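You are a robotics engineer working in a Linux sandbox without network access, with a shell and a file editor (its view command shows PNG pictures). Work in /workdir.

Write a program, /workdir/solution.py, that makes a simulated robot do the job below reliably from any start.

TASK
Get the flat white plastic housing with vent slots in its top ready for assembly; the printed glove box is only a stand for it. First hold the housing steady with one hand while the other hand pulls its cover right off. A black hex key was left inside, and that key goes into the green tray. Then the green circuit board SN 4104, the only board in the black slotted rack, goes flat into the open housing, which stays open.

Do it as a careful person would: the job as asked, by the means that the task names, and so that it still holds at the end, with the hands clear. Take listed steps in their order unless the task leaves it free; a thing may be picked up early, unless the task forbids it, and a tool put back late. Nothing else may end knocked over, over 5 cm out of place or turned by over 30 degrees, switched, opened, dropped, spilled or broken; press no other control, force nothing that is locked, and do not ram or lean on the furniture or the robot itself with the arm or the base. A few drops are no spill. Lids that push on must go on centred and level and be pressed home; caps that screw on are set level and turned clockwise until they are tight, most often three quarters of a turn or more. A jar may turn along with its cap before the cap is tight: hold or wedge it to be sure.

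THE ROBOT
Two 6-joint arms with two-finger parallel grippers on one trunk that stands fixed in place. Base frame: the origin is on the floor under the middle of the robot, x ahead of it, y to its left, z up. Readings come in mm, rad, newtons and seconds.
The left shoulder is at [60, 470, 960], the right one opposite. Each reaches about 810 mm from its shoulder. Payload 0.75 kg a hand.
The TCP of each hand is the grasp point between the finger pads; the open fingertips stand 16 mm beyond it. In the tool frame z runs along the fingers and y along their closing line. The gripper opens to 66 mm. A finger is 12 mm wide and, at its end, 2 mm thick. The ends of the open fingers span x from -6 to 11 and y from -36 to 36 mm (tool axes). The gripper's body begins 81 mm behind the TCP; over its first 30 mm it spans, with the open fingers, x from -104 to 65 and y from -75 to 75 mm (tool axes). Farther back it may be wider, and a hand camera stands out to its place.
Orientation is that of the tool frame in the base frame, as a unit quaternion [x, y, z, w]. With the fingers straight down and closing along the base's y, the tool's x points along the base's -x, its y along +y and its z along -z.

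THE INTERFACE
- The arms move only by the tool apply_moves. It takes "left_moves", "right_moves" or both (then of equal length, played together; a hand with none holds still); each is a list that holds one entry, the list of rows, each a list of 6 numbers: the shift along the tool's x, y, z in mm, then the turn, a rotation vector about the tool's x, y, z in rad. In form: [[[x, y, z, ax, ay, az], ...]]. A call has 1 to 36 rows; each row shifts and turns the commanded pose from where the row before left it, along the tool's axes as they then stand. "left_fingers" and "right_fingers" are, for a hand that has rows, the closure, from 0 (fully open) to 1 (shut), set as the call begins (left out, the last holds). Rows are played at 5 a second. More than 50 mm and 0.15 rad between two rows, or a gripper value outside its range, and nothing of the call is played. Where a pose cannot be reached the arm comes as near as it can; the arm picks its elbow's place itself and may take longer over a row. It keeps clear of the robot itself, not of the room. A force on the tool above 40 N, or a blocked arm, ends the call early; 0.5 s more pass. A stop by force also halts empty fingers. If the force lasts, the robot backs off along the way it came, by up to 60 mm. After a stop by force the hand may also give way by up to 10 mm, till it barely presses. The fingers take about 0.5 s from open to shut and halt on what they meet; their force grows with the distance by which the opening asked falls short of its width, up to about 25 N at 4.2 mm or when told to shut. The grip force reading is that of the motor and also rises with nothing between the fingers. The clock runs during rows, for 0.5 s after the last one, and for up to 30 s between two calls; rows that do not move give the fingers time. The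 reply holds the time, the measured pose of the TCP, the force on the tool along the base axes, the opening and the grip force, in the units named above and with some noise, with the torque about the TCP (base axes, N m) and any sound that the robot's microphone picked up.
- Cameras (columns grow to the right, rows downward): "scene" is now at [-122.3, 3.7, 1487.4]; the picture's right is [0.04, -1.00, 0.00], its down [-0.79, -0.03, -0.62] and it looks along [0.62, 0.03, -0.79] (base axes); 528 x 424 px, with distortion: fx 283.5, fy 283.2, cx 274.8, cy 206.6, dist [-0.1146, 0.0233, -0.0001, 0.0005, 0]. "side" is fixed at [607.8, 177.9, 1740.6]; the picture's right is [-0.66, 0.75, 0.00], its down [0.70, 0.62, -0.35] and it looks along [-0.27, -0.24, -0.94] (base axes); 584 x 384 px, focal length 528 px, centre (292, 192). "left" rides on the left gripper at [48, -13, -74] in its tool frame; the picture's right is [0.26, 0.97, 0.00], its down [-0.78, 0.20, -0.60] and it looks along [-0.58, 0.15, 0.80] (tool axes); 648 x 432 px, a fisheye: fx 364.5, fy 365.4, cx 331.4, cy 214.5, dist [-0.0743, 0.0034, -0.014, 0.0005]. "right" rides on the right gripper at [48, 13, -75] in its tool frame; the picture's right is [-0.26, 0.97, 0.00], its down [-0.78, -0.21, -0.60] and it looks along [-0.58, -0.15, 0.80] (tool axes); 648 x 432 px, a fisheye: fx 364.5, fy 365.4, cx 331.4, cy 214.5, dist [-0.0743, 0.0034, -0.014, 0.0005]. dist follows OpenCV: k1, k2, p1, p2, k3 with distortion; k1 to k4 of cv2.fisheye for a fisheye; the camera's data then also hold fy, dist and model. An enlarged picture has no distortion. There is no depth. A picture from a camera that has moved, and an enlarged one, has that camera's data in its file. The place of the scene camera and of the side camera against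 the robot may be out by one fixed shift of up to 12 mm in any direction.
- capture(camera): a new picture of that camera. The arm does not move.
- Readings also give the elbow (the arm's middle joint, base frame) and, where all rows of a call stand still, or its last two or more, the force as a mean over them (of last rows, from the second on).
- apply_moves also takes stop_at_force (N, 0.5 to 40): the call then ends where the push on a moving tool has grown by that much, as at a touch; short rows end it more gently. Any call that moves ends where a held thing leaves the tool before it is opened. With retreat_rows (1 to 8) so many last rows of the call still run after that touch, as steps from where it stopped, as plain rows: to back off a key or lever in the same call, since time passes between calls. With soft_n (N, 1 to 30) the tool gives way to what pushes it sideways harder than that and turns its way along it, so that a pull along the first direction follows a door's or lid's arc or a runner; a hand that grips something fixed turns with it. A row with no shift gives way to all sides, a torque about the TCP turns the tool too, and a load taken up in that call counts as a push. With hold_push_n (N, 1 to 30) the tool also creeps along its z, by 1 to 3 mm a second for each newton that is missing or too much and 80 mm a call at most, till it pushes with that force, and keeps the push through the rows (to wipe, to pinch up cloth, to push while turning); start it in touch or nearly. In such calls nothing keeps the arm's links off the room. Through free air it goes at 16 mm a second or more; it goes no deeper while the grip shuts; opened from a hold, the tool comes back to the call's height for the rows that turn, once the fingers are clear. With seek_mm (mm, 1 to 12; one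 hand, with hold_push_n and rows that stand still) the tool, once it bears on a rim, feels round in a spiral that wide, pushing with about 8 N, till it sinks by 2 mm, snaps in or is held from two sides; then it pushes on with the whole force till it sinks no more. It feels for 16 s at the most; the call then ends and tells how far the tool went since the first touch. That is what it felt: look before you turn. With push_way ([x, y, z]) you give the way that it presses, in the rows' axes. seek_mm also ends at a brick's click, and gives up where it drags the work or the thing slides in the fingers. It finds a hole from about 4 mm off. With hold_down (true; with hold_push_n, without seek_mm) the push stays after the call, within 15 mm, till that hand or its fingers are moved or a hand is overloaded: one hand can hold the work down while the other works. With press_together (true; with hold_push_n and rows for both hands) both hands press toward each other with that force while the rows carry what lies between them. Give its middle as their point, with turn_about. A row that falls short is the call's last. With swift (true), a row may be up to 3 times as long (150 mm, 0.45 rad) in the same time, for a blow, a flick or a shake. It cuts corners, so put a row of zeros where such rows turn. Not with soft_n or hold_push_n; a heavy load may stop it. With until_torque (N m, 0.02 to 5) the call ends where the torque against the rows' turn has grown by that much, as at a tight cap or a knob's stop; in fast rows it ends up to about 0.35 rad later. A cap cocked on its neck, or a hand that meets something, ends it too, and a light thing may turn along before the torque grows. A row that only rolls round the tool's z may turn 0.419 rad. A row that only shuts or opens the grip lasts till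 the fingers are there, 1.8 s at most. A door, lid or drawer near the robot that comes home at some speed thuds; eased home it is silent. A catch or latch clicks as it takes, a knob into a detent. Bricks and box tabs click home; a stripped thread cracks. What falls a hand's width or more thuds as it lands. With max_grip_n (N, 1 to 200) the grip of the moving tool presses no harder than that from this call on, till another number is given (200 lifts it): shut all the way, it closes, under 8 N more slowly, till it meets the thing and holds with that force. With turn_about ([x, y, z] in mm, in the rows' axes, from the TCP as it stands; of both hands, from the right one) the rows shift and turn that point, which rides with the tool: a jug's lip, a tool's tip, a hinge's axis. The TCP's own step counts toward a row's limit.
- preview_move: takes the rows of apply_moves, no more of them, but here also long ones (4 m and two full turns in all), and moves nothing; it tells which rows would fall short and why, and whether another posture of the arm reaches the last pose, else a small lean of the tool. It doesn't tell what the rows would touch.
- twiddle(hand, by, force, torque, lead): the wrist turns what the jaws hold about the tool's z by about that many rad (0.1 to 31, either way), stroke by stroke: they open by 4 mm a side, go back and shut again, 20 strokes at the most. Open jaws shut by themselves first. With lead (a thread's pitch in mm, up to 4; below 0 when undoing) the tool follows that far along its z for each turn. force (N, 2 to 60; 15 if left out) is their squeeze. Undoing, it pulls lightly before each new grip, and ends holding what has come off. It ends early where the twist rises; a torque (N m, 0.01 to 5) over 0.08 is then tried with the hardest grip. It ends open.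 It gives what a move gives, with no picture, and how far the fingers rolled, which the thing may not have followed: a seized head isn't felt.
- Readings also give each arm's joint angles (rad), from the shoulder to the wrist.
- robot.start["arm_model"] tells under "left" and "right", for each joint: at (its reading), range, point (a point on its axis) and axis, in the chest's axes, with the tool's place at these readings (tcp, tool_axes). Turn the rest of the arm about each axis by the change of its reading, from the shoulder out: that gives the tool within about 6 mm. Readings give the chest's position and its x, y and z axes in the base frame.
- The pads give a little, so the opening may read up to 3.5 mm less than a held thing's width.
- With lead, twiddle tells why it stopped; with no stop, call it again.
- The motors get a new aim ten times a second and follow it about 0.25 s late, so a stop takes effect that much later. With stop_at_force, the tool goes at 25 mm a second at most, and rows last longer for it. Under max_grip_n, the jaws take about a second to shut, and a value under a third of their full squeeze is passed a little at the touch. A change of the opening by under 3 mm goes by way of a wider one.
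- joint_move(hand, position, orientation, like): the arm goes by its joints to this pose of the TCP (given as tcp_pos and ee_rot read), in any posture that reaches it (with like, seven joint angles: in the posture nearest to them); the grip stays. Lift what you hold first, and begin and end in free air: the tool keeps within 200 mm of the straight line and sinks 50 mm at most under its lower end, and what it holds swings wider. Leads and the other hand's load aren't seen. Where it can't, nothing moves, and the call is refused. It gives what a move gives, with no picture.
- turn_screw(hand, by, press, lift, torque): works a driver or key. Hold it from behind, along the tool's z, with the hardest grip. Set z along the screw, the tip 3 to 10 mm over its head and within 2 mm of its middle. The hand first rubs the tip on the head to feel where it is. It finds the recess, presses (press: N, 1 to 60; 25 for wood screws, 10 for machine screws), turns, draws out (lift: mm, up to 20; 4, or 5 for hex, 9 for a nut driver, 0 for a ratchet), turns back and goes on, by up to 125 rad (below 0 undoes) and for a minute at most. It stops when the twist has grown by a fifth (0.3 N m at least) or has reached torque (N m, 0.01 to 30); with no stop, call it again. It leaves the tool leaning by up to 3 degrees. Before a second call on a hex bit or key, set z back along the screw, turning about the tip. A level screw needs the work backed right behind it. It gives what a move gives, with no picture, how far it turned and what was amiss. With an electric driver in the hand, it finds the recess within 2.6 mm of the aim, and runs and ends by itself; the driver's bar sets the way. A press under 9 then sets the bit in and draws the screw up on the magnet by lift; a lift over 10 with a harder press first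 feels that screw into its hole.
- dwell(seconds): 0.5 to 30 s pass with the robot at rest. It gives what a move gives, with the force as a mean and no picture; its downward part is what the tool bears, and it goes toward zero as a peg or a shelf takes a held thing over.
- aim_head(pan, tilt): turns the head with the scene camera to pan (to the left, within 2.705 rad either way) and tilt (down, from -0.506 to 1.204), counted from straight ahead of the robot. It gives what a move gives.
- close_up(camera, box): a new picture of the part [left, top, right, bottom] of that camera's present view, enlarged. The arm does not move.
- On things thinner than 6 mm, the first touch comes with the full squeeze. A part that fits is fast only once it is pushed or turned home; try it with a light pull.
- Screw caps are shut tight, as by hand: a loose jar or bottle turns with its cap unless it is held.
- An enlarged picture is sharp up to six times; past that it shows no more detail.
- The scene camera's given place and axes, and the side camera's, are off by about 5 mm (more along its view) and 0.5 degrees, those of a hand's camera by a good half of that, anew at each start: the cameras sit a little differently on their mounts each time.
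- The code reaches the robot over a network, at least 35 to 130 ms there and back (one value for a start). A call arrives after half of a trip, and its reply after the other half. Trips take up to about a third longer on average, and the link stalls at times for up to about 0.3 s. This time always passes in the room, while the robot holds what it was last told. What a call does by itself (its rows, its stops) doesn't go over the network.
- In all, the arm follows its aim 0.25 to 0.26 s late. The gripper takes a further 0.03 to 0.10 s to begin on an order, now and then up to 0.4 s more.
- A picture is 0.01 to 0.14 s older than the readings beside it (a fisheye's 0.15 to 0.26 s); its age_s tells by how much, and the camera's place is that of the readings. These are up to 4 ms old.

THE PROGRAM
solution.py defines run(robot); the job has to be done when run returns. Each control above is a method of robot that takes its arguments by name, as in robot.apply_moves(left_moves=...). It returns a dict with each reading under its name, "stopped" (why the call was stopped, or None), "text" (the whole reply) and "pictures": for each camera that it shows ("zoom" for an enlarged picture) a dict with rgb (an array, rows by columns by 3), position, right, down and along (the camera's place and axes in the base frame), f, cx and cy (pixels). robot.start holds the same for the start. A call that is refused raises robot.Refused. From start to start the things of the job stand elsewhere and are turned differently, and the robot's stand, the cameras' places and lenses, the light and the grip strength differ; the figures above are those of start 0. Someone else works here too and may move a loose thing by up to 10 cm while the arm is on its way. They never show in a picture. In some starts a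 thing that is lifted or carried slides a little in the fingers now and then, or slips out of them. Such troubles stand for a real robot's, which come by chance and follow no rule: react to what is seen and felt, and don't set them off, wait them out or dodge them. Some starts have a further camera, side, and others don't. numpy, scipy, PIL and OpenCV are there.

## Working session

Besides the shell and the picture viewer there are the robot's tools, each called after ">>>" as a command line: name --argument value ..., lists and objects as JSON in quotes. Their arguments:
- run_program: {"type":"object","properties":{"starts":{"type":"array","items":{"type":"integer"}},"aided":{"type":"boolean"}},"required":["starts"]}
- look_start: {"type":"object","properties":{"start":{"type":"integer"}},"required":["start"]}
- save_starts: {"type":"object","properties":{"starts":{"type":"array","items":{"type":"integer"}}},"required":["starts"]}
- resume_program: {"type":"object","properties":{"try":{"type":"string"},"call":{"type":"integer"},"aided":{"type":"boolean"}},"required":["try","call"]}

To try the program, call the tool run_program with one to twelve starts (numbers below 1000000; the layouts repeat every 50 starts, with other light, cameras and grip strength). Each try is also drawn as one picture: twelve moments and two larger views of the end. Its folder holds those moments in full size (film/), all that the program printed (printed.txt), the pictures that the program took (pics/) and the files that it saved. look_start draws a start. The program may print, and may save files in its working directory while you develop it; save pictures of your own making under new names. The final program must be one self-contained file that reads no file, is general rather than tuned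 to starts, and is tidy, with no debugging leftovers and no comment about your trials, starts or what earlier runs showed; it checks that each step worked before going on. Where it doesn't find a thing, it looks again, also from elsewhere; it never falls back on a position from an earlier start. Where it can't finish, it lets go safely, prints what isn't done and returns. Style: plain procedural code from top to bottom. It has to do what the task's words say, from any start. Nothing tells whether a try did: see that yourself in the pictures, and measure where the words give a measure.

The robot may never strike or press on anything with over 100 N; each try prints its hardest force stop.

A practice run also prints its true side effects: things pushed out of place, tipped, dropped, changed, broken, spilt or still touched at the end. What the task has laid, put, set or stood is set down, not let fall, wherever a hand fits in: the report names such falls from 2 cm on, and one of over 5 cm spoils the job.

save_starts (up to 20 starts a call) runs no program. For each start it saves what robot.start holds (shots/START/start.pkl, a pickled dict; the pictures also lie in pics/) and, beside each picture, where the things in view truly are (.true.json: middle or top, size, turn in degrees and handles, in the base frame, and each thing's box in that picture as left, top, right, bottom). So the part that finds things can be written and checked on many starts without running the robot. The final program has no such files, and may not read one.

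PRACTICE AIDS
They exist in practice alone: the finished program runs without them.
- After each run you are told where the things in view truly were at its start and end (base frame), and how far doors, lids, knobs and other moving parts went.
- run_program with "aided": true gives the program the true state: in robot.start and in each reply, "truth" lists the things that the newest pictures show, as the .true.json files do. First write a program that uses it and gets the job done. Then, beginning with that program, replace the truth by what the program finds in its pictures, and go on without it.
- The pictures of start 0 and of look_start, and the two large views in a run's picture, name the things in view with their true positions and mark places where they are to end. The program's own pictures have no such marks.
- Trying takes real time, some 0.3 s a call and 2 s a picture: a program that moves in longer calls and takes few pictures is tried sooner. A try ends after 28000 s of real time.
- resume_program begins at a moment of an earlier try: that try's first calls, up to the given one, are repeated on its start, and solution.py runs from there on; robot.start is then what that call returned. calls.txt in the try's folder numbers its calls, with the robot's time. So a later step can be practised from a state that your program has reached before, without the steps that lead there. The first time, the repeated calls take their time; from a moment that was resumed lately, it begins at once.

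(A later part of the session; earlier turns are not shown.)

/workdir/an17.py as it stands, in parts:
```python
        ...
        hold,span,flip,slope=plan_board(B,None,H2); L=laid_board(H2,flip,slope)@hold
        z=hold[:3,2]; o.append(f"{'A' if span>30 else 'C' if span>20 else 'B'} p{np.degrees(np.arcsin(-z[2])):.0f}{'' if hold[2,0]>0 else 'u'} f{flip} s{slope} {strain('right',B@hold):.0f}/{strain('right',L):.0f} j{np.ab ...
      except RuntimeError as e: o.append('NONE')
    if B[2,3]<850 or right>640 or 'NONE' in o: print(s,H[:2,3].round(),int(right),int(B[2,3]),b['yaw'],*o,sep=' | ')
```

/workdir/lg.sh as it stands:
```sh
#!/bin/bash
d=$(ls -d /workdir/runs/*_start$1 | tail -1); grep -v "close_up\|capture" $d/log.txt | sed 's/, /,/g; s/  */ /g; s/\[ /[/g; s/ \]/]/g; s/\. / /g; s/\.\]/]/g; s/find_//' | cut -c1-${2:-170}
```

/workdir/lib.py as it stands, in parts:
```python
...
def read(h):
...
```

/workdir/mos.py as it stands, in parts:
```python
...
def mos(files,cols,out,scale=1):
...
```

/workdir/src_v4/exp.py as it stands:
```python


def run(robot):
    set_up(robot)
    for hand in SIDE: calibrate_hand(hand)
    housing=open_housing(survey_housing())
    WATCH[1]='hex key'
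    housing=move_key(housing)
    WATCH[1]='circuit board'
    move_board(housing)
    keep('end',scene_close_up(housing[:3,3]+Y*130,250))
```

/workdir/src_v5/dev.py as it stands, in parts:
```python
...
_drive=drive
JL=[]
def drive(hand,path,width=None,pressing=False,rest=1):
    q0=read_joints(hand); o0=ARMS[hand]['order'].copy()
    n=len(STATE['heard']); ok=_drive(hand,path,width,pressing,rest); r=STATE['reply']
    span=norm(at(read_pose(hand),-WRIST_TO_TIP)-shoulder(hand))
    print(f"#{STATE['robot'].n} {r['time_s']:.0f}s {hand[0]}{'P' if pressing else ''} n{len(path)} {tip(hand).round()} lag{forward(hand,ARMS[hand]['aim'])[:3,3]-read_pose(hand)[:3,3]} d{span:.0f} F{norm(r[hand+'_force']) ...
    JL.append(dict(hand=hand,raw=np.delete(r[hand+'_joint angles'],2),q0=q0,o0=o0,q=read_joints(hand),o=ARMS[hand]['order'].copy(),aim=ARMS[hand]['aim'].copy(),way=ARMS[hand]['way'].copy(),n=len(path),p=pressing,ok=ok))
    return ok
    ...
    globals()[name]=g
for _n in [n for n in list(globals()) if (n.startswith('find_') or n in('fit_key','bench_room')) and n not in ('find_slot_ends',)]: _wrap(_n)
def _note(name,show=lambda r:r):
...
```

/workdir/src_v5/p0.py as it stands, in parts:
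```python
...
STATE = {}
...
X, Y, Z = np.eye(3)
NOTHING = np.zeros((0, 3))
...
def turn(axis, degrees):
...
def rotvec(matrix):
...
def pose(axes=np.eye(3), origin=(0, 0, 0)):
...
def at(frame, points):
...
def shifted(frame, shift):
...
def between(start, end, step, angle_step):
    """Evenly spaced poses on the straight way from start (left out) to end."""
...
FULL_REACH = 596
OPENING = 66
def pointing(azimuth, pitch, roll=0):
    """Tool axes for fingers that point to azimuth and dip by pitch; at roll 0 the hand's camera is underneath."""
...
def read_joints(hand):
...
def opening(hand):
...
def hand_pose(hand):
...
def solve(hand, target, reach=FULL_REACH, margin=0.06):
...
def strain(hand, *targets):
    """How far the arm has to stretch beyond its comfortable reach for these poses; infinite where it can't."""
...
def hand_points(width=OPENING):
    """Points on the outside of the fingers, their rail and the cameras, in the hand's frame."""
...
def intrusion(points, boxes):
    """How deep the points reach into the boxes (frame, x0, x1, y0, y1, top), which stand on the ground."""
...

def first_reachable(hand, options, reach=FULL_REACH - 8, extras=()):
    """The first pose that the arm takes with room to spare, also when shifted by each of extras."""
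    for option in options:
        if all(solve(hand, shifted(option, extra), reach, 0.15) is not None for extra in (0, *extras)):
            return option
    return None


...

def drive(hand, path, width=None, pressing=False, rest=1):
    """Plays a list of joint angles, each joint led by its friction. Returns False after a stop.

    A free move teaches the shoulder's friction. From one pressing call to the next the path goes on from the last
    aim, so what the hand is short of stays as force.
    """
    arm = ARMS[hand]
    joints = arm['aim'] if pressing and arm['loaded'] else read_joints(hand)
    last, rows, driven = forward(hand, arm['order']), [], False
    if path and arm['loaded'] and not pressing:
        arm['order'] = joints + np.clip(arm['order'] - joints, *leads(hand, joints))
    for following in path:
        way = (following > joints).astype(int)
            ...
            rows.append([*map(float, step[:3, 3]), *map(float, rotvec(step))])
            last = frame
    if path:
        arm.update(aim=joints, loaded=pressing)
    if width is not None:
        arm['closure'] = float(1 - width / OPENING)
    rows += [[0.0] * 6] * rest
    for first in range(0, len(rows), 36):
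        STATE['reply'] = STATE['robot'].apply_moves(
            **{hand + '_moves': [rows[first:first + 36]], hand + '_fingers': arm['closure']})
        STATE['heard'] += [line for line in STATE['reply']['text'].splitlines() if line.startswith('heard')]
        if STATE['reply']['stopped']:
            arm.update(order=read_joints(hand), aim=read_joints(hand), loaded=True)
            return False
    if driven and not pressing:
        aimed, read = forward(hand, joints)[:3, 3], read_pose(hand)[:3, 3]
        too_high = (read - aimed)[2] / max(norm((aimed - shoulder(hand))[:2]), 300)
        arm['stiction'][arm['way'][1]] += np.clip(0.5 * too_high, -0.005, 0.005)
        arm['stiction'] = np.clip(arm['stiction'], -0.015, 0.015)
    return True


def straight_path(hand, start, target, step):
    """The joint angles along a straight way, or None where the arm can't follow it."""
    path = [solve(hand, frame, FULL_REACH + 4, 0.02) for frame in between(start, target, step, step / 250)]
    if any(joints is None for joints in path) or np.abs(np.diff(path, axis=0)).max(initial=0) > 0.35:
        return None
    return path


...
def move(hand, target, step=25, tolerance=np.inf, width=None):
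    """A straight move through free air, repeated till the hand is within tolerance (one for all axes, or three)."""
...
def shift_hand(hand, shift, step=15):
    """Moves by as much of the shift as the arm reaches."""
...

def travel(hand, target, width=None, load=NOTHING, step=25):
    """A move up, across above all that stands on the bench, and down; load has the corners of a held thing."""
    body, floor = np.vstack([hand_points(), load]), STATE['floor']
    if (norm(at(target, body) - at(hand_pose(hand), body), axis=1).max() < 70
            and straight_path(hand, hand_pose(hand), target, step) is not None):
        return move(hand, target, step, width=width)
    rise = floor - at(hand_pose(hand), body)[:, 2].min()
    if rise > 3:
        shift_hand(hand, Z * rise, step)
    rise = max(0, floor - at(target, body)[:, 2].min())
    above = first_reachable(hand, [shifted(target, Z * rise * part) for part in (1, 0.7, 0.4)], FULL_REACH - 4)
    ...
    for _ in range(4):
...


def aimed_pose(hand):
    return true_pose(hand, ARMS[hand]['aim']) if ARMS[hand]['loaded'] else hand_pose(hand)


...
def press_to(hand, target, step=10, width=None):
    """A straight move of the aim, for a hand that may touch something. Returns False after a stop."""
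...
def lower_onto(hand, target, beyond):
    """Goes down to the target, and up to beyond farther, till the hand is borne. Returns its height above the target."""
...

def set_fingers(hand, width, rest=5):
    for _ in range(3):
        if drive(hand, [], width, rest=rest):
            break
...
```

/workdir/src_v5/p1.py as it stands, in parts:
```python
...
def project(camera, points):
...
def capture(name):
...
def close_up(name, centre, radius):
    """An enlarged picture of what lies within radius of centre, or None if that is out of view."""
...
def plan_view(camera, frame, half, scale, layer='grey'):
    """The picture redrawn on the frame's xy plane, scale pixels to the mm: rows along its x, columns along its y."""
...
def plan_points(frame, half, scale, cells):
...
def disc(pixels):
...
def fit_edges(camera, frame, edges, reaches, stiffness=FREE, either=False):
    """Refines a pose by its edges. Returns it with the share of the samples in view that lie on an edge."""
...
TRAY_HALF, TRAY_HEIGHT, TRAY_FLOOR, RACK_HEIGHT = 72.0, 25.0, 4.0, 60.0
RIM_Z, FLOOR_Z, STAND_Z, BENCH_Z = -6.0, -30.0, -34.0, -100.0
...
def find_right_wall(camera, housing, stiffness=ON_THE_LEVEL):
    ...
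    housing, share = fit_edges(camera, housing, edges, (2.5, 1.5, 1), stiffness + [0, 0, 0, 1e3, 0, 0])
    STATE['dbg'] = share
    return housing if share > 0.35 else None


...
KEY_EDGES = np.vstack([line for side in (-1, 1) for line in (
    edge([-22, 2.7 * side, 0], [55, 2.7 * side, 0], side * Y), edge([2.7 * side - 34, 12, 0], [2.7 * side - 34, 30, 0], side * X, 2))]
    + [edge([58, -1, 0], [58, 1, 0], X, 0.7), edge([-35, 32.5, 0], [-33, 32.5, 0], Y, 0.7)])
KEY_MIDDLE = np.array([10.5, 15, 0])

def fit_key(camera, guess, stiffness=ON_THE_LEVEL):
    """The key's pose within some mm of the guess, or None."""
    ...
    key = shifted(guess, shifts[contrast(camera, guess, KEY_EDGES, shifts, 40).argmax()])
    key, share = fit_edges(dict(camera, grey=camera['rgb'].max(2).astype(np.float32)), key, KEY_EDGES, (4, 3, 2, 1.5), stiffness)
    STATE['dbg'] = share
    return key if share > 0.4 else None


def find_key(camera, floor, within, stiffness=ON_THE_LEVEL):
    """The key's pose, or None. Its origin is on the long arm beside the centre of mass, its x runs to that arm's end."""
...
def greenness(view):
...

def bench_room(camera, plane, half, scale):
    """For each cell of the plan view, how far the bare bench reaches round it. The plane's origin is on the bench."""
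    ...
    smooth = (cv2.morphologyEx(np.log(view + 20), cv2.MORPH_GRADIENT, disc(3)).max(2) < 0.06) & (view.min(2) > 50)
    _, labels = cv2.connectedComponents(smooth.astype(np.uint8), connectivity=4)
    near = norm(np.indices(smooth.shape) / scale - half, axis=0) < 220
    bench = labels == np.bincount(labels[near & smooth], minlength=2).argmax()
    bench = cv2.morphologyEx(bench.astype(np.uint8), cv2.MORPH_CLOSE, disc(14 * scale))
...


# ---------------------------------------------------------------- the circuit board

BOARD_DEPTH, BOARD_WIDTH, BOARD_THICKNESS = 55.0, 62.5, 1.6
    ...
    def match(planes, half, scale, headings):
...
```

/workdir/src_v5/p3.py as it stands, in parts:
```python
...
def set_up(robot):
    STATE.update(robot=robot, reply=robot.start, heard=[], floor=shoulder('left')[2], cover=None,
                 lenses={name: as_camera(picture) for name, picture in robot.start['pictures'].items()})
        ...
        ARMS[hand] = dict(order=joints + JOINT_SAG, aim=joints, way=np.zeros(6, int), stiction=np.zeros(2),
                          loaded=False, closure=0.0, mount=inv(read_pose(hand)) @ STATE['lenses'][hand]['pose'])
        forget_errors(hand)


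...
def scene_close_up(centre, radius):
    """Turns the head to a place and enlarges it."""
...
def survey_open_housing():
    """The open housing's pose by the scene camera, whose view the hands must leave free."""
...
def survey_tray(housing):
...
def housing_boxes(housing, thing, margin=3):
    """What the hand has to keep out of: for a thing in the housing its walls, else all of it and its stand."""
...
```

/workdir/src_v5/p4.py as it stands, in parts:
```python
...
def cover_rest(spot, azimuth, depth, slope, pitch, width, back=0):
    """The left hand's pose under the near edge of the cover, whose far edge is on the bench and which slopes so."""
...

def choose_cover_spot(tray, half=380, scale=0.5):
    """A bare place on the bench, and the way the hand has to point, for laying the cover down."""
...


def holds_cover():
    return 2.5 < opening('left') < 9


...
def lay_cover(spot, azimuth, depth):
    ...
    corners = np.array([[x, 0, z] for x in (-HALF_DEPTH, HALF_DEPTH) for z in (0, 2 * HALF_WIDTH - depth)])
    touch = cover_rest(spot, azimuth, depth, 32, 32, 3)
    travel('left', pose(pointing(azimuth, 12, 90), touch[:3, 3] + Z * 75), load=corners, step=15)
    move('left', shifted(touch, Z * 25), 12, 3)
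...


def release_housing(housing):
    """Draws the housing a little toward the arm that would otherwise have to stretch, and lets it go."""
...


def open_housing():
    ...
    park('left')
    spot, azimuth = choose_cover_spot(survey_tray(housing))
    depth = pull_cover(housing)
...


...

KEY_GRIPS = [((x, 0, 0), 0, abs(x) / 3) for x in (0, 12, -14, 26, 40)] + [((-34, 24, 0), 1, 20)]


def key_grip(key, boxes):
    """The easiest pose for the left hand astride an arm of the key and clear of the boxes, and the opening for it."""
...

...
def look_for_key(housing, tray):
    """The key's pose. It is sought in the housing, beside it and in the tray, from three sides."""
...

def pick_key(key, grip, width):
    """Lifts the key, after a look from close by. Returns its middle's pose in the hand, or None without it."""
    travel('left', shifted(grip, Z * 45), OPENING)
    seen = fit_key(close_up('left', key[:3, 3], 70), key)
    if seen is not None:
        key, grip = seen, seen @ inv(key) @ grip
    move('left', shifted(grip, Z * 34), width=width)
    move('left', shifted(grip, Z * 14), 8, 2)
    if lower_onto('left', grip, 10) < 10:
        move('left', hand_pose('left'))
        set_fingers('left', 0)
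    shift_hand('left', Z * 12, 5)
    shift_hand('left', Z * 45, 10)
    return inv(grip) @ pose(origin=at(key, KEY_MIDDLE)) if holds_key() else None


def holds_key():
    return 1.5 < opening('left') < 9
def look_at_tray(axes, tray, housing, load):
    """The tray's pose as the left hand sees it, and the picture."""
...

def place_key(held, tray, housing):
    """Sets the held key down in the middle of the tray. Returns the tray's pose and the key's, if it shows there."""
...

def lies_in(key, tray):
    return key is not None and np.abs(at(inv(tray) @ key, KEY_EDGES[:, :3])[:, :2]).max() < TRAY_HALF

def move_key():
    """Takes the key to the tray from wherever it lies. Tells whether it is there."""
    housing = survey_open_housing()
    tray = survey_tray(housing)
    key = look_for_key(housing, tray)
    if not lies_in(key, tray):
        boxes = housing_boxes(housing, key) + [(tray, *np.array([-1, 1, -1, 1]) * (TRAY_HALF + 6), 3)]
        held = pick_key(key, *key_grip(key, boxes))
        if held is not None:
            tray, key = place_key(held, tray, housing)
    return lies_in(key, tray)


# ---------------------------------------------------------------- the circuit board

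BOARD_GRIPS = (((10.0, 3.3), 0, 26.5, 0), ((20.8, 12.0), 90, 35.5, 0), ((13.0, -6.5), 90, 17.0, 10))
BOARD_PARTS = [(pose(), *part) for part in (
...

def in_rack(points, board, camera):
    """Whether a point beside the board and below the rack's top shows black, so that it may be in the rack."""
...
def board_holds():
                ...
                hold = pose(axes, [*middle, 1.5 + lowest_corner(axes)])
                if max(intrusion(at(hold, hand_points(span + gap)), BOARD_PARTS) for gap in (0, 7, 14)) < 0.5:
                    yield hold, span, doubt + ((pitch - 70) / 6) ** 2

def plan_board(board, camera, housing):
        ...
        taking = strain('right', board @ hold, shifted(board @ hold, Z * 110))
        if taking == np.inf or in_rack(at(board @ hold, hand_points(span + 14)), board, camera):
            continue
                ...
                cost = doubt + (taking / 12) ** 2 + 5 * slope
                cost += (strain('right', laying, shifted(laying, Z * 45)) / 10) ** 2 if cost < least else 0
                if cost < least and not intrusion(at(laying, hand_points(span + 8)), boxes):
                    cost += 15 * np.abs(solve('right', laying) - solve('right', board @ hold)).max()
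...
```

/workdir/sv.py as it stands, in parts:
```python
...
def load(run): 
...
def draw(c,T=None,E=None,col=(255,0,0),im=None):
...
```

```bash
cd /workdir; sed -n '175,183p' runs/032_start68/calls.txt | cut -c1-420; grep -h -o "stopped in row.*" runs/*/calls.txt | sed 's/[0-9]\+/N/g' | sort | uniq -c | cut -c1-400; python3 -c "
import pickle,numpy as np
from core import *
np.set_printoptions(precision=2,suppress=True,linewidth=200)
J=pickle.load(open('runs/032_start68/jl.pkl','rb'))
i=[k for k,j in enumerate(J) if not j['ok']]
for j in J[i[0]-1:i[-1]+13]: print(j['ok'],j['p'],'q',np.degrees(j['q']),'o-q',np.degrees(j['o']-j['q']),'aim-q',np.degrees(j['aim']-j['q'])[1:3], np.degrees(j['raw']-j['q'])[1:3])
"
```

```text
175 280.8 s apply_moves
176 282.2 s apply_moves
177 283.2 s apply_moves
178 284.2 s apply_moves
179 284.2 s close_up
180 299.3 s apply_moves
181 300.5 s apply_moves
182 301.6 s apply_moves
183 302.8 s apply_moves
True False q [ 68.06  50.47  33.53 -15.59  81.75  69.19] o-q [ 0.12 -0.94  1.37 -0.02 -0.89 -0.23] aim-q [-1.13  1.69] [ 0.24 -0.24]
False False q [ 68.18  49.86  33.85 -15.66  81.63  69.05] o-q [0. 0. 0. 0. 0. 0.] aim-q [0. 0.] [0.05 0.07]
False False q [ 68.01  48.44  35.45 -15.44  80.87  69.01] o-q [0. 0. 0. 0. 0. 0.] aim-q [0. 0.] [ 0.14 -0.16]
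True False q [ 68.02  49.48  34.89 -15.45  80.77  68.98] o-q [-0.01 -0.08  0.01  0.01 -0.21  0.03] aim-q [-0.14  0.33] [ 0.14 -0.17]
False False q [ 67.96  48.66  37.9  -15.2   78.41  69.52] o-q [0. 0. 0. 0. 0. 0.] aim-q [0. 0.] [ 0.22 -0.32]
True False q [ 67.92  48.72  42.06 -15.32  75.69  70.31] o-q [-0.32  0.15 -2.41  0.49  1.29 -0.24] aim-q [ 0.06 -2.77] [ 0.16 -0.24]
True False q [ 67.85  48.74  41.4  -15.26  76.29  70.06] o-q [-0.24 -0.16 -2.43  0.43  0.99 -0.21] aim-q [ 0.04 -2.11] [ 0.08 -0.08]
True False q [ 67.82  48.72  40.97 -15.14  76.5   69.93] o-q [-0.21 -0.42 -2.    0.31  0.78 -0.07] aim-q [ 0.06 -1.68] [ 0.1  -0.06]
True False q [ 67.66  48.8   40.77 -14.91  76.68  69.94] o-q [-0.05 -0.79 -1.8   0.08  0.6  -0.08] aim-q [-0.02 -1.48] [0.02 0.25]
True False q [ 67.7   48.47  41.09 -14.86  76.24  70.03] o-q [ 0.2  -0.46 -2.13  0.03  1.04 -0.18] aim-q [ 0.33 -1.81] [ 0.12 -0.19]
True False q [ 67.72  48.52  40.91 -14.9   76.48  70.01] o-q [ 0.19 -0.8  -1.94  0.07  0.8  -0.15] aim-q [ 0.26 -1.62] [0.07 0.  ]
True True q [ 67.76  47.83  44.31 -15.02  73.37  70.59] o-q [ 0.14 -0.21 -1.07 -0.23  0.21  0.38] aim-q [ 0.87 -1.43] [ 0.18 -0.19]
True True q [ 67.74  47.95  46.8  -15.45  70.68  71.47] o-q [ 0.16 -0.12 -1.18  0.01  0.4   0.18] aim-q [ 0.96 -1.54] [0.06 0.01]
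True True q [ 67.78  47.9   46.9  -15.58  70.6   71.56] o-q [ 0.11 -0.03 -0.98  0.11  0.14  0.18] aim-q [ 1.05 -1.34] [ 0.12 -0.09]
True False q [ 67.81  47.84  46.93 -15.53  70.52  71.46] o-q [ 0.09  0.03 -1.01  0.06  0.22  0.28] aim-q [ 1.11 -1.37] [ 0.18 -0.12]
True False q [ 67.88  45.71  39.18 -15.31  78.84  69.29] o-q [ 0.02  1.25 -2.5   0.48  1.15 -0.44] aim-q [ 2.32 -2.18] [ 0.07 -0.16]
True False q [-30.53 -29.   104.3    0.96 104.7  -30.17] o-q [ 3.48 -1.12 -0.22 -1.53  0.83  3.26] aim-q [-0.16 -0.58] [ 0.12 -0.08]
```

```bash
cd /workdir; grep -h -o "stopped in row.*" runs/*/log.txt runs/*/printed.txt | sed 's/[0-9]\+/N/g' | awk '{print length, $0}' | sort -rn | uniq | head -6 | cut -c1-500; grep -h "commanded" runs/*/printed.txt | head -5 | cut -c1-600
```

```text
159 stopped in row N (right hand): the force on the tool passed its limit at N N (the readings are from after the stop); the commanded pose is now the measured one
91 stopped in row N (right hand): the held thing left the tool; the commanded pose is now the 
91 stopped in row N (left hand): the held thing left the tool; the commanded pose is now the  
86 stopped in row N (left hand): the held thing left the tool; the commanded pose is now 
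85 stopped in row N (right hand): the force on the tool passed its limit at N N (the re 
85 stopped in row N (left hand): the held thing left the tool; the commanded pose is no 
```

```bash
cd /workdir; cat > an27.py <<'E'
import re,glob,numpy as np
for f in sorted(glob.glob('runs/029*/log.txt')+glob.glob('runs/03*/log.txt')):
    out={}; sec=None
    for l in open(f):
        if l.startswith('=='): sec=l.split()[1]
        m=re.match(r'#\d+ \S+ (\w+) n\d+ \[(.*?)\].* op([\d.]+) (.*)',l)
        if not m: continue
        tip=np.array(m[2].split(),float); op=float(m[3])
        for k,secs,ok in (('C',('pull_cover','lay_cover'),4<op<7),('K',('pick_key','place_key'),4<op<7),('B',('pick_board','lower_board'),op in(0,) or 24<op<27 or 15<op<17.5)):
            t=re.search(k+r'\[(.*?)\]/(-?\d+)/(\d+)',m[4])
            if t and sec in secs and ok: out.setdefault(k,[]).append(int(round(np.linalg.norm(np.array(t[1].split(','),float)-tip))) if k=='C' else int(round(tip[2]-float(t[1].split(',')[2]))))
    print(f[5:-8],out)
E
python3 an27.py | tr -d "'" | sed 's/, /,/g' | cut -c1-170
```

```text
029_start0 {C: [60,60,61,61,61,66,67,66,66],K: [8,7,7,6,6,6,7,7,7],B: [1,1,1,3,2,3,3,3,2,2,3,3]}
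030_start12 {C: [60,61,62,61,61,61,63,65],K: [13,13,13,12,12,12,12,13,13,12,12,12]}
030_start26 {C: [62,64,65,66,65,65,65,69,71],K: [22,21,22,23,23,22,23,23,22]}
030_start81 {C: [54,55,56,55,55,54,54,57,57],K: [11,12,11,11,11,11,11,11,11,11],B: [10,10,10,8,8,9,8,9]}
031_start12 {C: [58,60,59,60,59,59,60,61],K: [10,10,9,10,11,11,11,10],B: [9,9,8,14,13,13,13,13,13,13,13,25]}
031_start14 {C: [59,59,60,60,60,59,59,62,62],K: [16,15,15,11,12,11,12,12,12,12],B: [12,11,12,14,14,13,14,14,13]}
031_start25 {C: [53,53,54,54,55,62,62],K: [21,21,21,22,23,22,23,22,22],B: [21,21,21,20,19,19,19,19]}
031_start26 {C: [63,64,64,65,64,68,68],K: [20,20,21,20,23,23,22,22,22],B: [21,22,21,22,22,22,22,22,23,22]}
032_start51 {C: [52,52,53,53,53,53,52,55,55],K: [12,12,12,11,11,10,10,11],B: [11,11,11,12,13,12,12,11,12,20]}
032_start68 {C: [53,52,54,54,55,55,56,56],K: [1,1,1,1,1,0,0,0,-1,0,0],B: [3,3,3,2,2,2,2,1,2,2,1,2,2,1]}
032_start72 {C: [43,45,44,45,50,52,53],K: [10,9,10,5,5,5,4,5,5,5,4],B: [7,6,8,9,12,11,10,10,12,13]}
032_start79 {C: [49,50,51,50,50,50,51,52,51,52,51,50,52,51,51,51,52,52,51,50,50,51,51,51,50,51,51,52,52,51,51,50,50,51,50,51,52,51,51,51,50],K: [8,7,8,9,9,8,6,1]}
032_start82 {C: [47,48,48,48,48,51,50,55,55],K: [15,14,14,14,14,14,13,14],B: [11,12,12,12,13,13,13,13]}
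032_start87 {C: [55,56,54,55,56,56,57,57],K: [12,12,12,11,8,8,8,9,9,8],B: [10,10,10,10,10,10,11,10,11,11,10,9]}
032_start94 {C: [64,65,65,67,74,73,76,76],K: [11,11,10]}
032_start98 {C: [50,52,52,53,52,54,55],K: [8,8,7,7,7,6,6,6]}
```

```bash
cd /workdir; ./lg.sh 94 | sed -n '/== pull_cover/,/== move_key/p' | sed -n 8,21p | cut -c1-120; ./lg.sh 79 | sed -n '/== move_key/,$p' | grep -v "rim\|^#.*op[0-9.]* *$" | head -36 | cut -c1-120
```

```text
#76 108s l n5 [363 171 906] lag[1.6 0.5 0.7] d331 F13 op30.2 
#77 110s l n6 [364 139 907] lag[0.1 0.2 0.3] d344 F12 op30.2 G[373,48,833]/-90/0 
#78 112s l n0 [366 138 908] lag[-1.8 1.2 -0.9] d345 F10 op6.4 
#79 114s l n6 [366 162 919] lag[-1.3 2.2 -3.6] d337 F15 op4.8 C[378,101,903]/-90/6 
#80 116s l n7 [365 199 950] lag[-0.8 0.9 1.8] d327 F15 op4.7 C[378,137,934]/-90/8 
#81 119s l n7 [364 289 963] lag[0.3 0.8 -0.6] d322 F10 op4.7 C[378,228,947]/-91/8 
== lay_cover
#82 120s l n3 [363 289 1003] lag[0.8 -0.7 1.5] d328 F10 op4.7 C[378,226,987]/-90/8 
#83 124s l n15 [413 507 994] lag[-0.2 0.6 3.8] d446 F15 op4.7 C[428,438,973]/-90/11 
#84 126s l n3 [413 507 953] lag[0.5 1 -0.1] d441 F4 op4.7 C[427,438,932]/-90/12 
#85 128s l n8 [414 506 901] lag[-1.2 1.7 2.7] d429 F16 op4.7 C[428,444,859]/-91/31 
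#86 130s l n5 [413 506 880] lag[-0.3 2.1 -1.7] d426 F8 op4.7 C[426,443,839]/-91/31 
#87 131s l n0 [413 506 878] lag[-0.2 1.7 0] d426 F5 op14.1 C[426,444,836]/-91/28 
#88 132s l n0 [413 506 877] lag[0.1 1.9 0.9] d425 F6 op30.2 C[426,445,832]/-91/24 
== move_key
 21 tray [382.5 406.9 820.5] h31.7 t0.0 (175,151,19686) 
 = calibrate left [1.8 2.2 -3.2] [0.6 0.5 0.9] -> [0.7 -0.2 -0.7 0.6 -1.3 -0.9] [6.5 4.4 4.5]
 23 fit_key [394.5 106.2 880.5] h132.3 t180.0 0.9047619047619048 
 24 key [394.5 106.2 880.5] h132.3 t180.0 
 = key_grip (array([-0.1,-0.3,-0.9]),20)
== pick_key
 25 fit_key [394.4 106.7 880.5] h136.8 t180.0 0.9047619047619048 
#186 278s l n0 [396 106 880] lag[0.1 0.5 -0.3] d463 F9 op5.3 H[373,102,880]/-90/0 
#187 279s l n3 [395 107 894] lag[0.1 -0.6 -1.3] d466 F10 op5.3 K[403,117,886]/-101/1 
#188 281s l n5 [394 108 938] lag[1.6 -1.4 0] d479 F9 op5.3 K[402,118,931]/-101/1 
== place_key
#189 282s l n1 [394 110 946] lag[0.1 -1.1 -1.2] d481 F10 op5.3 K[402,119,938]/-101/1 
#190 286s l n13 [398 424 944] lag[1 1.4 0.9] d389 F14 op5.3 K[401,432,935]/-101/1 
#191 287s l n1 [399 425 937] lag[0.3 -0.1 -0.6] d386 F8 op5.3 K[401,433,928]/-101/1 
 26 tray [382 406.4 833] h31.0 t0.0 (159,143,12730) 
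#193 289s l n6 [365 399 858] lag[-0 -0.6 0.6] d325 F8 op5.3 K[367,407,850]/-101/1 
#194 290s l n4 [367 398 830] lag[-1.4 0.4 -0.6] d319 F8 op4.6 C[407,314,834]/-90/11 K[368,407,824]/-101/8 
#195 292s lP n4 [367 398 820] lag[-1.9 0.7 -4.3] d315 F18 op4.2 C[408,316,838]/-90/19 K[367,407,819]/-101/29 
#197 295s l n0 [366 398 821] lag[0.7 0.4 -0.6] d315 F2 op18.4 C[410,314,823]/-88/12 K[383,429,806]/-103/0 
 27 tray [381.8 406.6 833] h32.0 t0.0 (158,145,17660) 
 28 key None 
== move_key
 30 tray [382.8 406.3 820.5] h31.8 t0.0 (175,152,19699) 
 = calibrate left [-1.1 0.6 -0.4] [-0.1 -0.2 0.2] -> [0.7 -0.1 -0.6 0.7 -1.2 -1] [8.2 3.4 5.7]
 32 key None 
 33 key None 
 34 key None 
 35 key None 
 36 fit_key [422.9 392 883.5] h3.3 t0.0 0.5128205128205128 
 37 key [422.9 392 883.5] h3.3 t0.0 
 = key_grip (array([0.3, 0 ,-0.9]),20)
== pick_key
 38 fit_key None 0.3333333333333333 
== move_key
 40 tray [382.9 406.1 820.5] h31.8 t0.0 (175,152,19709) 
```

```bash
cd /workdir; python3 -c "
from sv import *
L=load('032_start94'); M=load('032_start79')
mos([draw(e['cam'],e['seen'],KEY_EDGES) for e in (L[40],L[41],L[22],M[37],M[28],L[20])],3,'a.png',0.6)
"
```

```text
(no output)
```

View /workdir/a.png

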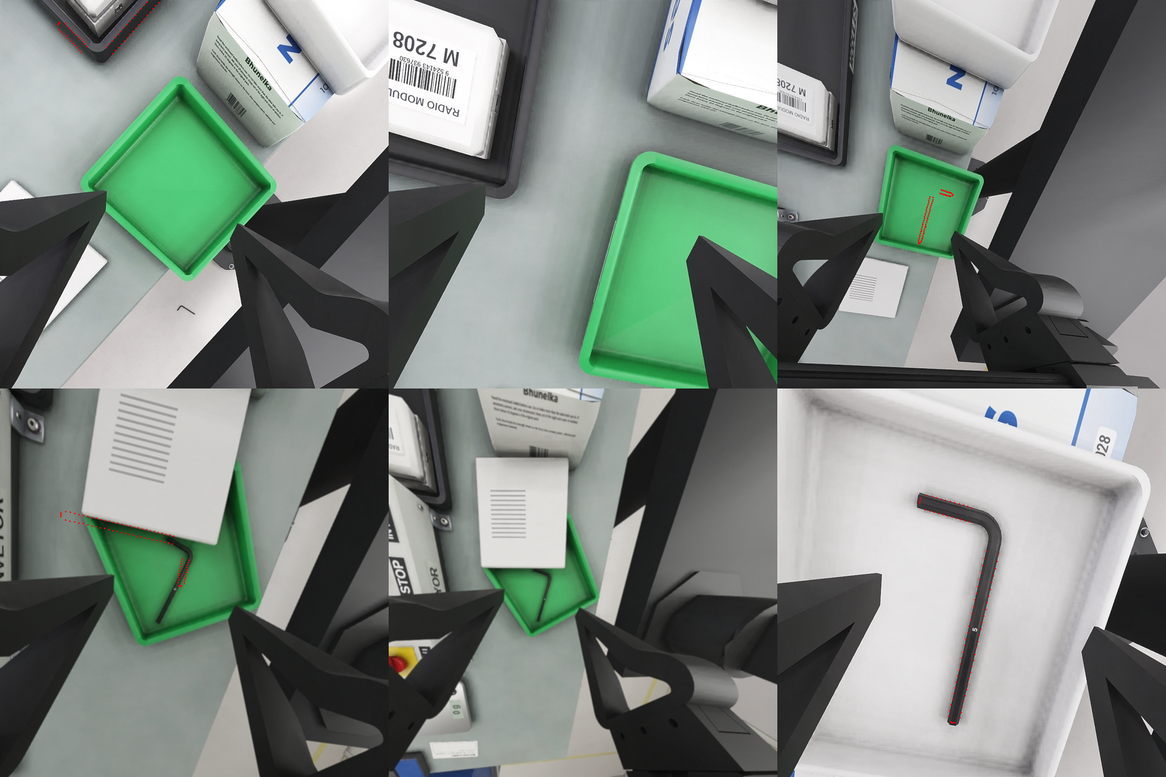

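```bash
cd /workdir; cat > ed1.py <<'E'
import re
def sub(f,a,b,n=1):
    s=open(f).read(); assert s.count(a)>=1,(f,a); assert n==0 or s.count(a)==n,(f,a,s.count(a)); open(f,'w').write(s.replace(a,b))
def block(f,start,end,new):
    s=open(f).read(); i=s.index(start); j=s.index(end,i) if end else len(s); open(f,'w').write(s[:i]+new+s[j:])
E
cat > ed2.py <<'E'
from ed1 import *
p0,p1,p3,p4=[f'src/p{i}.py' for i in (0,1,3,4)]
# stops and squeeze
sub(p0,"""        STATE['reply'] = STATE['robot'].apply_moves(
            **{hand + '_moves': [rows[first:first + 36]], hand + '_fingers': arm['closure']})""",
"""        orders = {hand + '_moves': [rows[first:first + 36]], hand + '_fingers': arm['closure'], **limits}
        STATE['reply'] = STATE['robot'].apply_moves(**orders)""")
sub(p0,"def drive(hand, path, width=None, pressing=False, rest=1):","def drive(hand, path, width=None, pressing=False, rest=1, **limits):")
sub(p0,"aim=read_joints(hand), loaded=True)","aim=read_joints(hand), loaded=True, stopped=True)")
sub(p0,"""    if driven and not pressing:
""","""    if driven and not pressing and arm['stopped']:
        arm.update(order=arm['order'] + read_joints(hand) - joints, stopped=False)
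    elif driven and not pressing:
""")
sub(p0,"""A free move teaches the shoulder's friction. From one pressing call to the next the path goes on from the last
    aim, so what the hand is short of stays as force.""","""A free move teaches the shoulder's friction or, after a stop, where the robot's command was left. From one
    pressing call to the next the path goes on from the last aim, so what the hand is short of stays as force.""")
sub(p0,"""def set_fingers(hand, width, rest=5):
    for _ in range(3):
        if drive(hand, [], width, rest=rest):""","""def set_fingers(hand, width, rest=5, **limits):
    for _ in range(3):
        if drive(hand, [], width, rest=rest, **limits):""")
sub(p3,"loaded=False, closure=0.0,","loaded=False, stopped=False, closure=0.0,\n                         ")
sub(p3,"cover=None,","cover=None, key_fell=False,")
sub(p0,"""def travel(hand, target, width=None, load=NOTHING, step=25):""","""def travel(hand, target, width=None, load=NOTHING, step=25):""")
sub(p0,"""def aimed_pose(hand):""",'''def carry(hand, target, load, boxes):
    """Takes a held thing to the target, no higher over the boxes than it has to go. Returns False after a stop."""
    start, body = hand_pose(hand), np.vstack([hand_points(opening(hand)), load])
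    height = start[2, 3] - target[2, 3]
    frames = between(shifted(start, -height * Z), target, 14, 0.06)
    needed = np.array([height] + [rise_over(at(frame, body), boxes) for frame in frames])
    apart = np.abs(np.arange(1, len(needed))[:, None] - np.arange(len(needed)))
    rises = (needed - 10 * np.maximum(apart - 1, 0)).max(1)
    path = [solve(hand, shifted(frame, Z * rise), FULL_REACH, 0.02) for frame, rise in zip(frames, rises)]
    return is_smooth(path) and drive(hand, path)


def aimed_pose(hand):''')
sub(p0,"""def first_reachable(""",'''def rise_over(points, boxes):
    """How far the points have to rise to be above the boxes."""
    rise = 0
    for frame, x0, x1, y0, y1, top in boxes:
        x, y, z = at(inv(frame), points).T
        rise = max(rise, (top - z)[(x0 < x) & (x < x1) & (y0 < y) & (y < y1)].max(initial=0))
    return rise


def first_reachable(''')
sub(p0,"""    if any(joints is None for joints in path) or np.abs(np.diff(path, axis=0)).max(initial=0) > 0.35:
        return None
    return path
""","""    return path if is_smooth(path) else None
""")
sub(p0,"""def straight_path(""","""def is_smooth(path):
    return all(joints is not None for joints in path) and np.abs(np.diff(path, axis=0)).max(initial=0) < 0.35


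def straight_path(""")
sub('src/dev.py',"def drive(hand,path,width=None,pressing=False,rest=1):","def drive(hand,path,width=None,pressing=False,rest=1,**k):")
sub('src/dev.py',"_drive(hand,path,width,pressing,rest)","_drive(hand,path,width,pressing,rest,**k)")
sub('src/dev.py',"'bench_room')) and","'bench_room','green_around')) and")

# vision
sub(p1,"""    STATE['dbg'] = share
    return key if share > 0.4 else None
""","""    body, *sides = (np.median(map_coordinates(camera['grey'], project(camera, at(key, line)).T[::-1], order=1))
                    for line in KEY_LINES)
    STATE['dbg'] = round(share, 2), round(float(body)), round(float(min(sides)))
    return key if share > 0.45 and min(sides) > 1.3 * body + 10 else None
""")
sub(p1,"""    key, share = fit_edges(dict(camera, grey=camera['rgb'].max(2).astype(np.float32)), key, KEY_EDGES, (4, 3, 2, 1.5), stiffness)
""","""    camera = dict(camera, grey=camera['rgb'].max(2).astype(np.float32))
    key, share = fit_edges(camera, key, KEY_EDGES, (4, 3, 2, 1.5), stiffness)
""")
sub(p1,"KEY_MIDDLE =","KEY_LINES = np.array([[[x, y, 0] for x in range(-20, 55, 5)] for y in (0, -8, 8)])\nKEY_MIDDLE =")
sub(p1,"""def bench_room(""",'''def green_around(camera, place, radius):
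    """Whether the tray's green shows all round a place, wherever the black fingers and key don't hide it."""
    view = plan_view(camera, pose(origin=place), radius, 1, 'rgb')
    open_view = (view.max(2) > 95) & (norm(np.indices(view.shape[:2]) - radius, axis=0) < radius)
    STATE['dbg'] = round(open_view.mean(), 2), round((greenness(view) > 0.2)[open_view].mean(), 3)
    return open_view.mean() > 0.3 and (greenness(view) > 0.2)[open_view].mean() > 0.93


def bench_room(''')
sub(p1,"""    _, labels = cv2.connectedComponents(smooth.astype(np.uint8), connectivity=4)
""","""    smooth = cv2.morphologyEx(smooth.astype(np.uint8), cv2.MORPH_OPEN, disc(10 * scale))
    _, labels = cv2.connectedComponents(smooth, connectivity=4)
""")
sub(p1,"labels[near & smooth]","labels[near & (smooth > 0)]")

# cover
block(p4,"def choose_cover_spot","def holds_cover",'''def laying_poses(spot, azimuth, depth):
    """The left hand's way in laying the cover down: above the spot, with the far edge down, and then open."""
    touch = cover_rest(spot, azimuth, depth, 32, 32, 3)
    return [pose(pointing(azimuth, 16, 90), touch[:3, 3] + Z * 80), touch,
            *(cover_rest(spot, azimuth, depth, slope, pitch, OPENING, back)
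              for slope, pitch, back in ((11, 46, 0), (1, 62, 8), (0.5, 70, 40)))]


def choose_cover_spot(tray, housing, half=380, scale=0.5):
    """A bare place on the bench, no nearer to its front edge than the tray or the housing, and the hand's azimuth."""
    plane = pose(origin=tray[:3, 3] - Z * TRAY_HEIGHT)
    room = bench_room(scene_close_up(plane[:3, 3] + 100 * Y, half), plane, half, scale)
    cells = np.argwhere(room[::5, ::5] > 85) * 5
    cells = cells[plan_points(plane, half, scale, cells)[:, 0] > min(tray[0, 3], housing[0, 3]) - 5]
    spots, rooms = plan_points(plane, half, scale, cells), room[tuple(cells.T)]
    costs = norm(spots - plane[:3, 3], axis=1) - 4 * np.minimum(rooms, 125) - 30 * np.minimum(rooms, 98)
    for least_room in (50, 0):
        for index in np.argsort(costs):
            for azimuth in (-90, -75, -60, -45, -30, -15, 0):
                behind = cells[index] - 170 * scale * turn(Z, azimuth)[:2, 0]
                if (map_coordinates(room, behind[:, None], order=0)[0] >= least_room
                        and strain('left', *laying_poses(spots[index], azimuth, 15)) < 50):
                    return spots[index], azimuth
    raise RuntimeError('there is no room on the bench for the cover')


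''')
block(p4,"    touch = cover_rest(spot, azimuth, depth, 32, 32, 3)\n    travel(","def release_housing",'''    above, touch, *lowering = laying_poses(spot, azimuth, depth)
    travel('left', above, load=corners, step=15)
    move('left', shifted(touch, Z * 25), 12, 3)
    move('left', touch, 5)
    for width in (14, 30, OPENING):
        set_fingers('left', width, 2)
    for frame in lowering:
        press_to('left', frame, 5)
    shift_hand('left', Z * 120, 25)


''')
sub(p4,"choose_cover_spot(survey_tray(housing))","choose_cover_spot(survey_tray(housing), housing)")

# key
block(p4,"def pick_key","def holds_key",'''def pick_key(key, grip, width):
    """Lifts the key in a light grip, after a look from close by. Returns its middle's pose in the hand, or None."""
    travel('left', shifted(grip, Z * 45), OPENING)
    seen = fit_key(close_up('left', key[:3, 3], 70), key)
    if seen is None:
        return None
    grip = seen @ inv(key) @ grip
    move('left', shifted(grip, Z * 34), width=width)
    move('left', shifted(grip, Z * 14), 8, 2)
    if lower_onto('left', grip, 10) < 10:
        move('left', hand_pose('left'))
        set_fingers('left', 0, 7, max_grip_n=KEY_SQUEEZE)
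    shift_hand('left', Z * (RIM_Z - FLOOR_Z + CLEARANCE - 2), 6)
    return inv(grip) @ pose(origin=at(seen, KEY_MIDDLE)) if holds_key() else None


''')
sub(p4,"KEY_GRIPS =","KEY_SQUEEZE, CLEARANCE = 9, 11\nKEY_GRIPS =")
block(p4,"def place_key","def lies_in",'''def carry_key(held, tray, housing):
    """Brings the held key to just above the tray, wherever that now is. Returns its pose and the hand's for laying."""
    in_tray = tray[:3, 3] + Z * (TRAY_FLOOR - TRAY_HEIGHT + 2.5)
    options = [pose(turn(Z, angle), in_tray) @ inv(held) for angle in range(0, 360, 10)]
    lay = min(options, key=lambda lay: (strain('left', lay, shifted(lay, Z * 130)) / 10) ** 2
              + 15 * norm(rotvec(lay @ inv(hand_pose('left')))))
    load = at(held, turn(Z[None] * np.arange(12)[:, None], 30) @ [50, 0, -2.5])
    stand = housing_boxes(housing, tray, CLEARANCE) + housing_boxes(STATE['home'], tray, CLEARANCE)[1:]
    hover = shifted(lay, Z * (TRAY_HEIGHT - TRAY_FLOOR + CLEARANCE))
    arrived = carry('left', hover, load, stand)
    if not holds_key() or arrived and green_around(capture('left'), in_tray, 55):
        return tray, lay
    seen, _ = look_at_tray(lay, tray, housing, load)
    move('left', shifted(hover, seen[:3, 3] - tray[:3, 3]), 15)
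    return seen, shifted(lay, seen[:3, 3] - tray[:3, 3])


def place_key(held, tray, housing):
    """Sets the held key down in the middle of the tray. Returns the tray's pose and the key's, if it shows there."""
    tray, lay = carry_key(held, tray, housing)
    if holds_key():
        move('left', shifted(lay, Z * 14), 6, 5)
    STATE['key_fell'] = not holds_key()
    if STATE['key_fell']:
        return tray, None
    lower_onto('left', lay, 14)
    shift_hand('left', Z)
    set_fingers('left', 18)
    shift_hand('left', Z * 60, 10)
    set_fingers('left', OPENING, 2)
    tray, camera = look_at_tray(lay, tray, housing, NOTHING)
    return tray, find_key(camera, shifted(tray, Z * (TRAY_FLOOR - TRAY_HEIGHT)), 60)


''')
block(p4,"def move_key","# ---------------------------------------------------------------- the circuit board",'''def move_key():
    """Takes the key to the tray from wherever it lies; one that fell in is set down anew. Tells whether it is there."""
    housing = survey_open_housing()
    tray = survey_tray(housing)
    key = look_for_key(housing, tray)
    if lies_in(key, tray) and not STATE['key_fell']:
        return True
    STATE['key_fell'] = False
    held = pick_key(key, *key_grip(key, housing_boxes(housing, key) + tray_boxes(tray)))
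    if held is None:
        return False
    tray, key = place_key(held, tray, housing)
    return lies_in(key, tray)


''')
sub(p4,"def key_grip(",'''def tray_boxes(tray):
    inner, outer = TRAY_HALF - 6, TRAY_HALF + 6
    return [(tray @ pose(turn(Z, angle)), inner, outer, -outer, outer, 3) for angle in range(0, 360, 90)]


def key_grip(''')

# board
block(p4,"BOARD_GRIPS =","def in_rack",'''BOARD_GRIPS = (((30, 12), 0, 23.0, 0), ((36, 12), 0, 23.0, 3), ((20.8, 12), 90, 35.5, 0), ((10, 3.3), 0, 26.5, 25))
BOARD_PARTS = [(pose(), *part) for part in (
    (21.5, 38.5, 0.5, 23.5, 14), (3, 19, 7.5, 16.5, 8), (4.5, 21.5, -10, -2, 8), (33, 46, -40, -19, 9),
    (8, 16, 32, 40, 11), (31, 39, 39, 47, 11), (11, 19, -50, -42, 11), (-46, -15, -39, 35, 4))]
BOARD_CORNERS = np.array([[x * BOARD_DEPTH, y * BOARD_WIDTH, -BOARD_THICKNESS] for x in (-1, 1) for y in (-1, 1)])
FINGER_ROOM = 12


''')
sub(p4,"""                if max(intrusion(at(hold, hand_points(span + gap)), BOARD_PARTS) for gap in (0, 7, 14)) < 0.5:
""","""                points = at(hold, np.vstack([hand_points(span + part * FINGER_ROOM) for part in (0.1, 0.5, 1.2)]))
                if not any(intrusion(points + off * turn(Z, azimuth)[:, 0], BOARD_PARTS) for off in (-2.5, 0, 2.5)):
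""")
sub(p4,"span + 14","span + FINGER_ROOM",0)
sub(p4,"at(laying, hand_points(span + 8))","at(laying, hand_points(span + 2))")
sub(p4,"shifted(laying, Z * 45)","shifted(laying, Z * 40)")
E
python3 ed2.py && ./mk.sh exp.py && sed -i "s/'A' if span>30 else 'C' if span>20 else 'B'/'A' if span>30 else 'C' if span>25 else 'R'+str(int(hold[0,3]))/; s/if B\[2,3\]<850 or right>640/if B[2,3]<850 or right>600 or s<8/" an17.py && python3 an17.py 0
```

```text
[(23.0, 180, 55, 0), (23.0, 180, 48, 0), (23.0, 180, 55, 1), (23.0, 180, 51, 1), (23.0, 180, 47, 1), (23.0, 0, 55, 1), (23.0, 0, 51, 1), (23.0, 180, 55, 0), (23.0, 180, 48, 0), (23.0, 180, 55, 1), (23.0, 180, 51, 1), (23.0, 180, 47, 1), (23.0, 0, 55, 0), (23.0, 0, 48, 0), (35.5, 90, 55, 1), (35.5, 90, 51, 1), (35.5, 90, 47, 1), (35.5, -90, 55, 0), (35.5, -90, 48, 0), (35.5, -90, 55, 1), (35.5, -90, 51, 1), (35.5, -90, 47, 1), (35.5, 90, 55, 0), (35.5, 90, 48, 0), (26.5, 0, 55, 1), (26.5, 0, 51, 1), (26.5, 0, 47, 1), (26.5, 0, 55, 0), (26.5, 0, 48, 0)]
0 | [490. -52.] | 599 | 861 | -90.0 | A p55 f0 s0 0/37 j0.7 | A p55 f0 s0 0/44 j0.7
1 | [490. 113.] | 724 | 861 | -90.0 | A p47 f0 s9 0/60 j0.6 | A p47 f0 s12 0/60 j0.6
2 | [440.  -6.] | 599 | 861 | -90.0 | A p55 f0 s0 0/19 j0.7 | A p55 f0 s0 0/27 j0.7
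3 | [440.   8.] | 610 | 861 | -90.0 | A p55 f0 s0 0/28 j0.7 | A p55 f0 s0 0/36 j0.7
4 | [ 390. -107.] | 490 | 861 | -90.0 | A p75 f0 s0 0/0 j0.7 | A p75 f0 s0 0/0 j0.7
5 | [440. -55.] | 562 | 861 | -90.0 | A p60 f0 s0 0/2 j0.7 | A p60 f0 s0 0/10 j0.7
6 | [440. 120.] | 701 | 861 | -90.0 | A p47 f0 s3 0/46 j0.7 | A p47 f0 s3 0/54 j0.8
7 | [354.  50.] | 597 | 807 | 2.0 | R30 p85u f180 s0 0/60 j1.2 | R30 p85u f180 s3 0/57 j1.2
8 | [460.  50.] | 656 | 861 | -90.0 | A p47 f0 s3 0/21 j0.5 | A p47 f0 s3 0/29 j0.6
9 | [390.  42.] | 609 | 861 | -90.0 | A p55 f0 s0 0/18 j0.8 | A p55 f0 s0 0/26 j0.8
11 | [440.  54.] | 647 | 861 | -90.0 | A p55 f0 s0 0/44 j0.7 | A p47 f0 s3 0/25 j0.6
12 | [521. 100.] | 733 | 861 | -90.0 | A p48u f0 s15 12/64 j0.5 | NONE
13 | [390. 139.] | 692 | 861 | -90.0 | A p51 f0 s3 0/38 j0.8 | A p51 f0 s3 0/46 j0.8
14 | [340. -74.] | 484 | 801 | 54.0 | A p65 f180 s0 0/0 j0.6 | R30 p75 f180 s0 0/0 j0.5
15 | [490.  74.] | 693 | 861 | -90.0 | A p47 f0 s3 0/50 j0.5 | A p47 f0 s3 0/58 j0.6
16 | [490.   1.] | 637 | 861 | -90.0 | A p47 f0 s3 0/30 j0.5 | A p47 f0 s3 0/38 j0.5
17 | [390. 124.] | 679 | 861 | -90.0 | A p47 f0 s3 0/17 j0.7 | A p47 f0 s3 0/24 j0.7
18 | [367. 100.] | 647 | 801 | 64.0 | A p55 f180 s0 0/0 j0.4 | A p55 f180 s0 0/0 j0.4
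19 | [490.  43.] | 669 | 861 | -90.0 | A p47 f0 s3 0/30 j0.5 | A p47 f0 s3 0/38 j0.5
20 | [440.  81.] | 669 | 861 | -90.0 | A p47 f0 s3 0/18 j0.5 | A p47 f0 s3 0/26 j0.6
21 | [390. 111.] | 668 | 861 | -90.0 | A p55 f0 s0 0/36 j0.8 | A p47 f0 s3 0/14 j0.7
22 | [440. 104.] | 688 | 861 | -90.0 | A p47 f0 s3 0/34 j0.6 | A p47 f0 s3 0/42 j0.7
24 | [440.  -4.] | 601 | 861 | -90.0 | A p55 f0 s0 0/21 j0.7 | A p55 f0 s0 0/28 j0.7
25 | [374.  50.] | 607 | 801 | 179.0 | R30 p65 f180 s3 0/23 j3.3 | R30 p65 f180 s3 0/30 j3.3
26 | [490.  95.] | 710 | 807 | 1.0 | C p55 f0 s15 0/56 j3.1 | C p48u f0 s15 0/58 j3.4
28 | [440.  98.] | 683 | 861 | -90.0 | A p47 f0 s3 0/30 j0.6 | A p47 f0 s3 0/38 j0.7
29 | [390. 134.] | 688 | 801 | -92.0 | A p51 f0 s3 0/34 j1.1 | A p51 f0 s3 0/42 j1.1
30 | [440.  49.] | 643 | 861 | -90.0 | A p55 f0 s0 0/44 j0.7 | A p47 f0 s3 0/25 j0.6
31 | [440.  10.] | 612 | 807 | 0.0 | R30 p85 f180 s3 0/55 j1.3 | R30 p85 f180 s6 0/52 j1.3
32 | [378.  50.] | 609 | 807 | 0.0 | C p47 f0 s0 0/37 j2.4 | C p47 f0 s0 0/45 j2.5
33 | [417.  50.] | 630 | 861 | -90.0 | A p55 f0 s0 0/41 j0.8 | A p47 f0 s3 0/21 j0.7
34 | [440.  54.] | 647 | 861 | -90.0 | A p55 f0 s0 0/44 j0.7 | A p47 f0 s3 0/25 j0.6
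35 | [490.   2.] | 638 | 861 | -90.0 | A p47 f0 s3 0/30 j0.5 | A p47 f0 s3 0/38 j0.5
38 | [390.  94.] | 653 | 861 | -90.0 | A p55 f0 s0 0/35 j0.8 | A p47 f0 s3 0/14 j0.7
41 | [490.  46.] | 671 | 861 | -90.0 | A p47 f0 s3 0/32 j0.5 | A p47 f0 s3 0/40 j0.5
43 | [390.  80.] | 641 | 861 | -90.0 | A p55 f0 s0 0/35 j0.8 | A p47 f0 s3 0/15 j0.7
44 | [373.  50.] | 606 | 807 | 0.0 | C p47 f0 s0 0/36 j2.4 | C p47 f0 s0 0/43 j2.5
45 | [449. 100.] | 690 | 861 | -90.0 | A p47 f0 s3 0/38 j0.6 | A p47 f0 s3 0/46 j0.7
48 | [356. 100.] | 642 | 801 | -98.0 | A p55 f0 s0 0/30 j0.7 | A p55 f0 s0 0/38 j0.8
49 | [418.  50.] | 631 | 861 | -90.0 | A p55 f0 s0 0/41 j0.8 | A p47 f0 s3 0/21 j0.7
```

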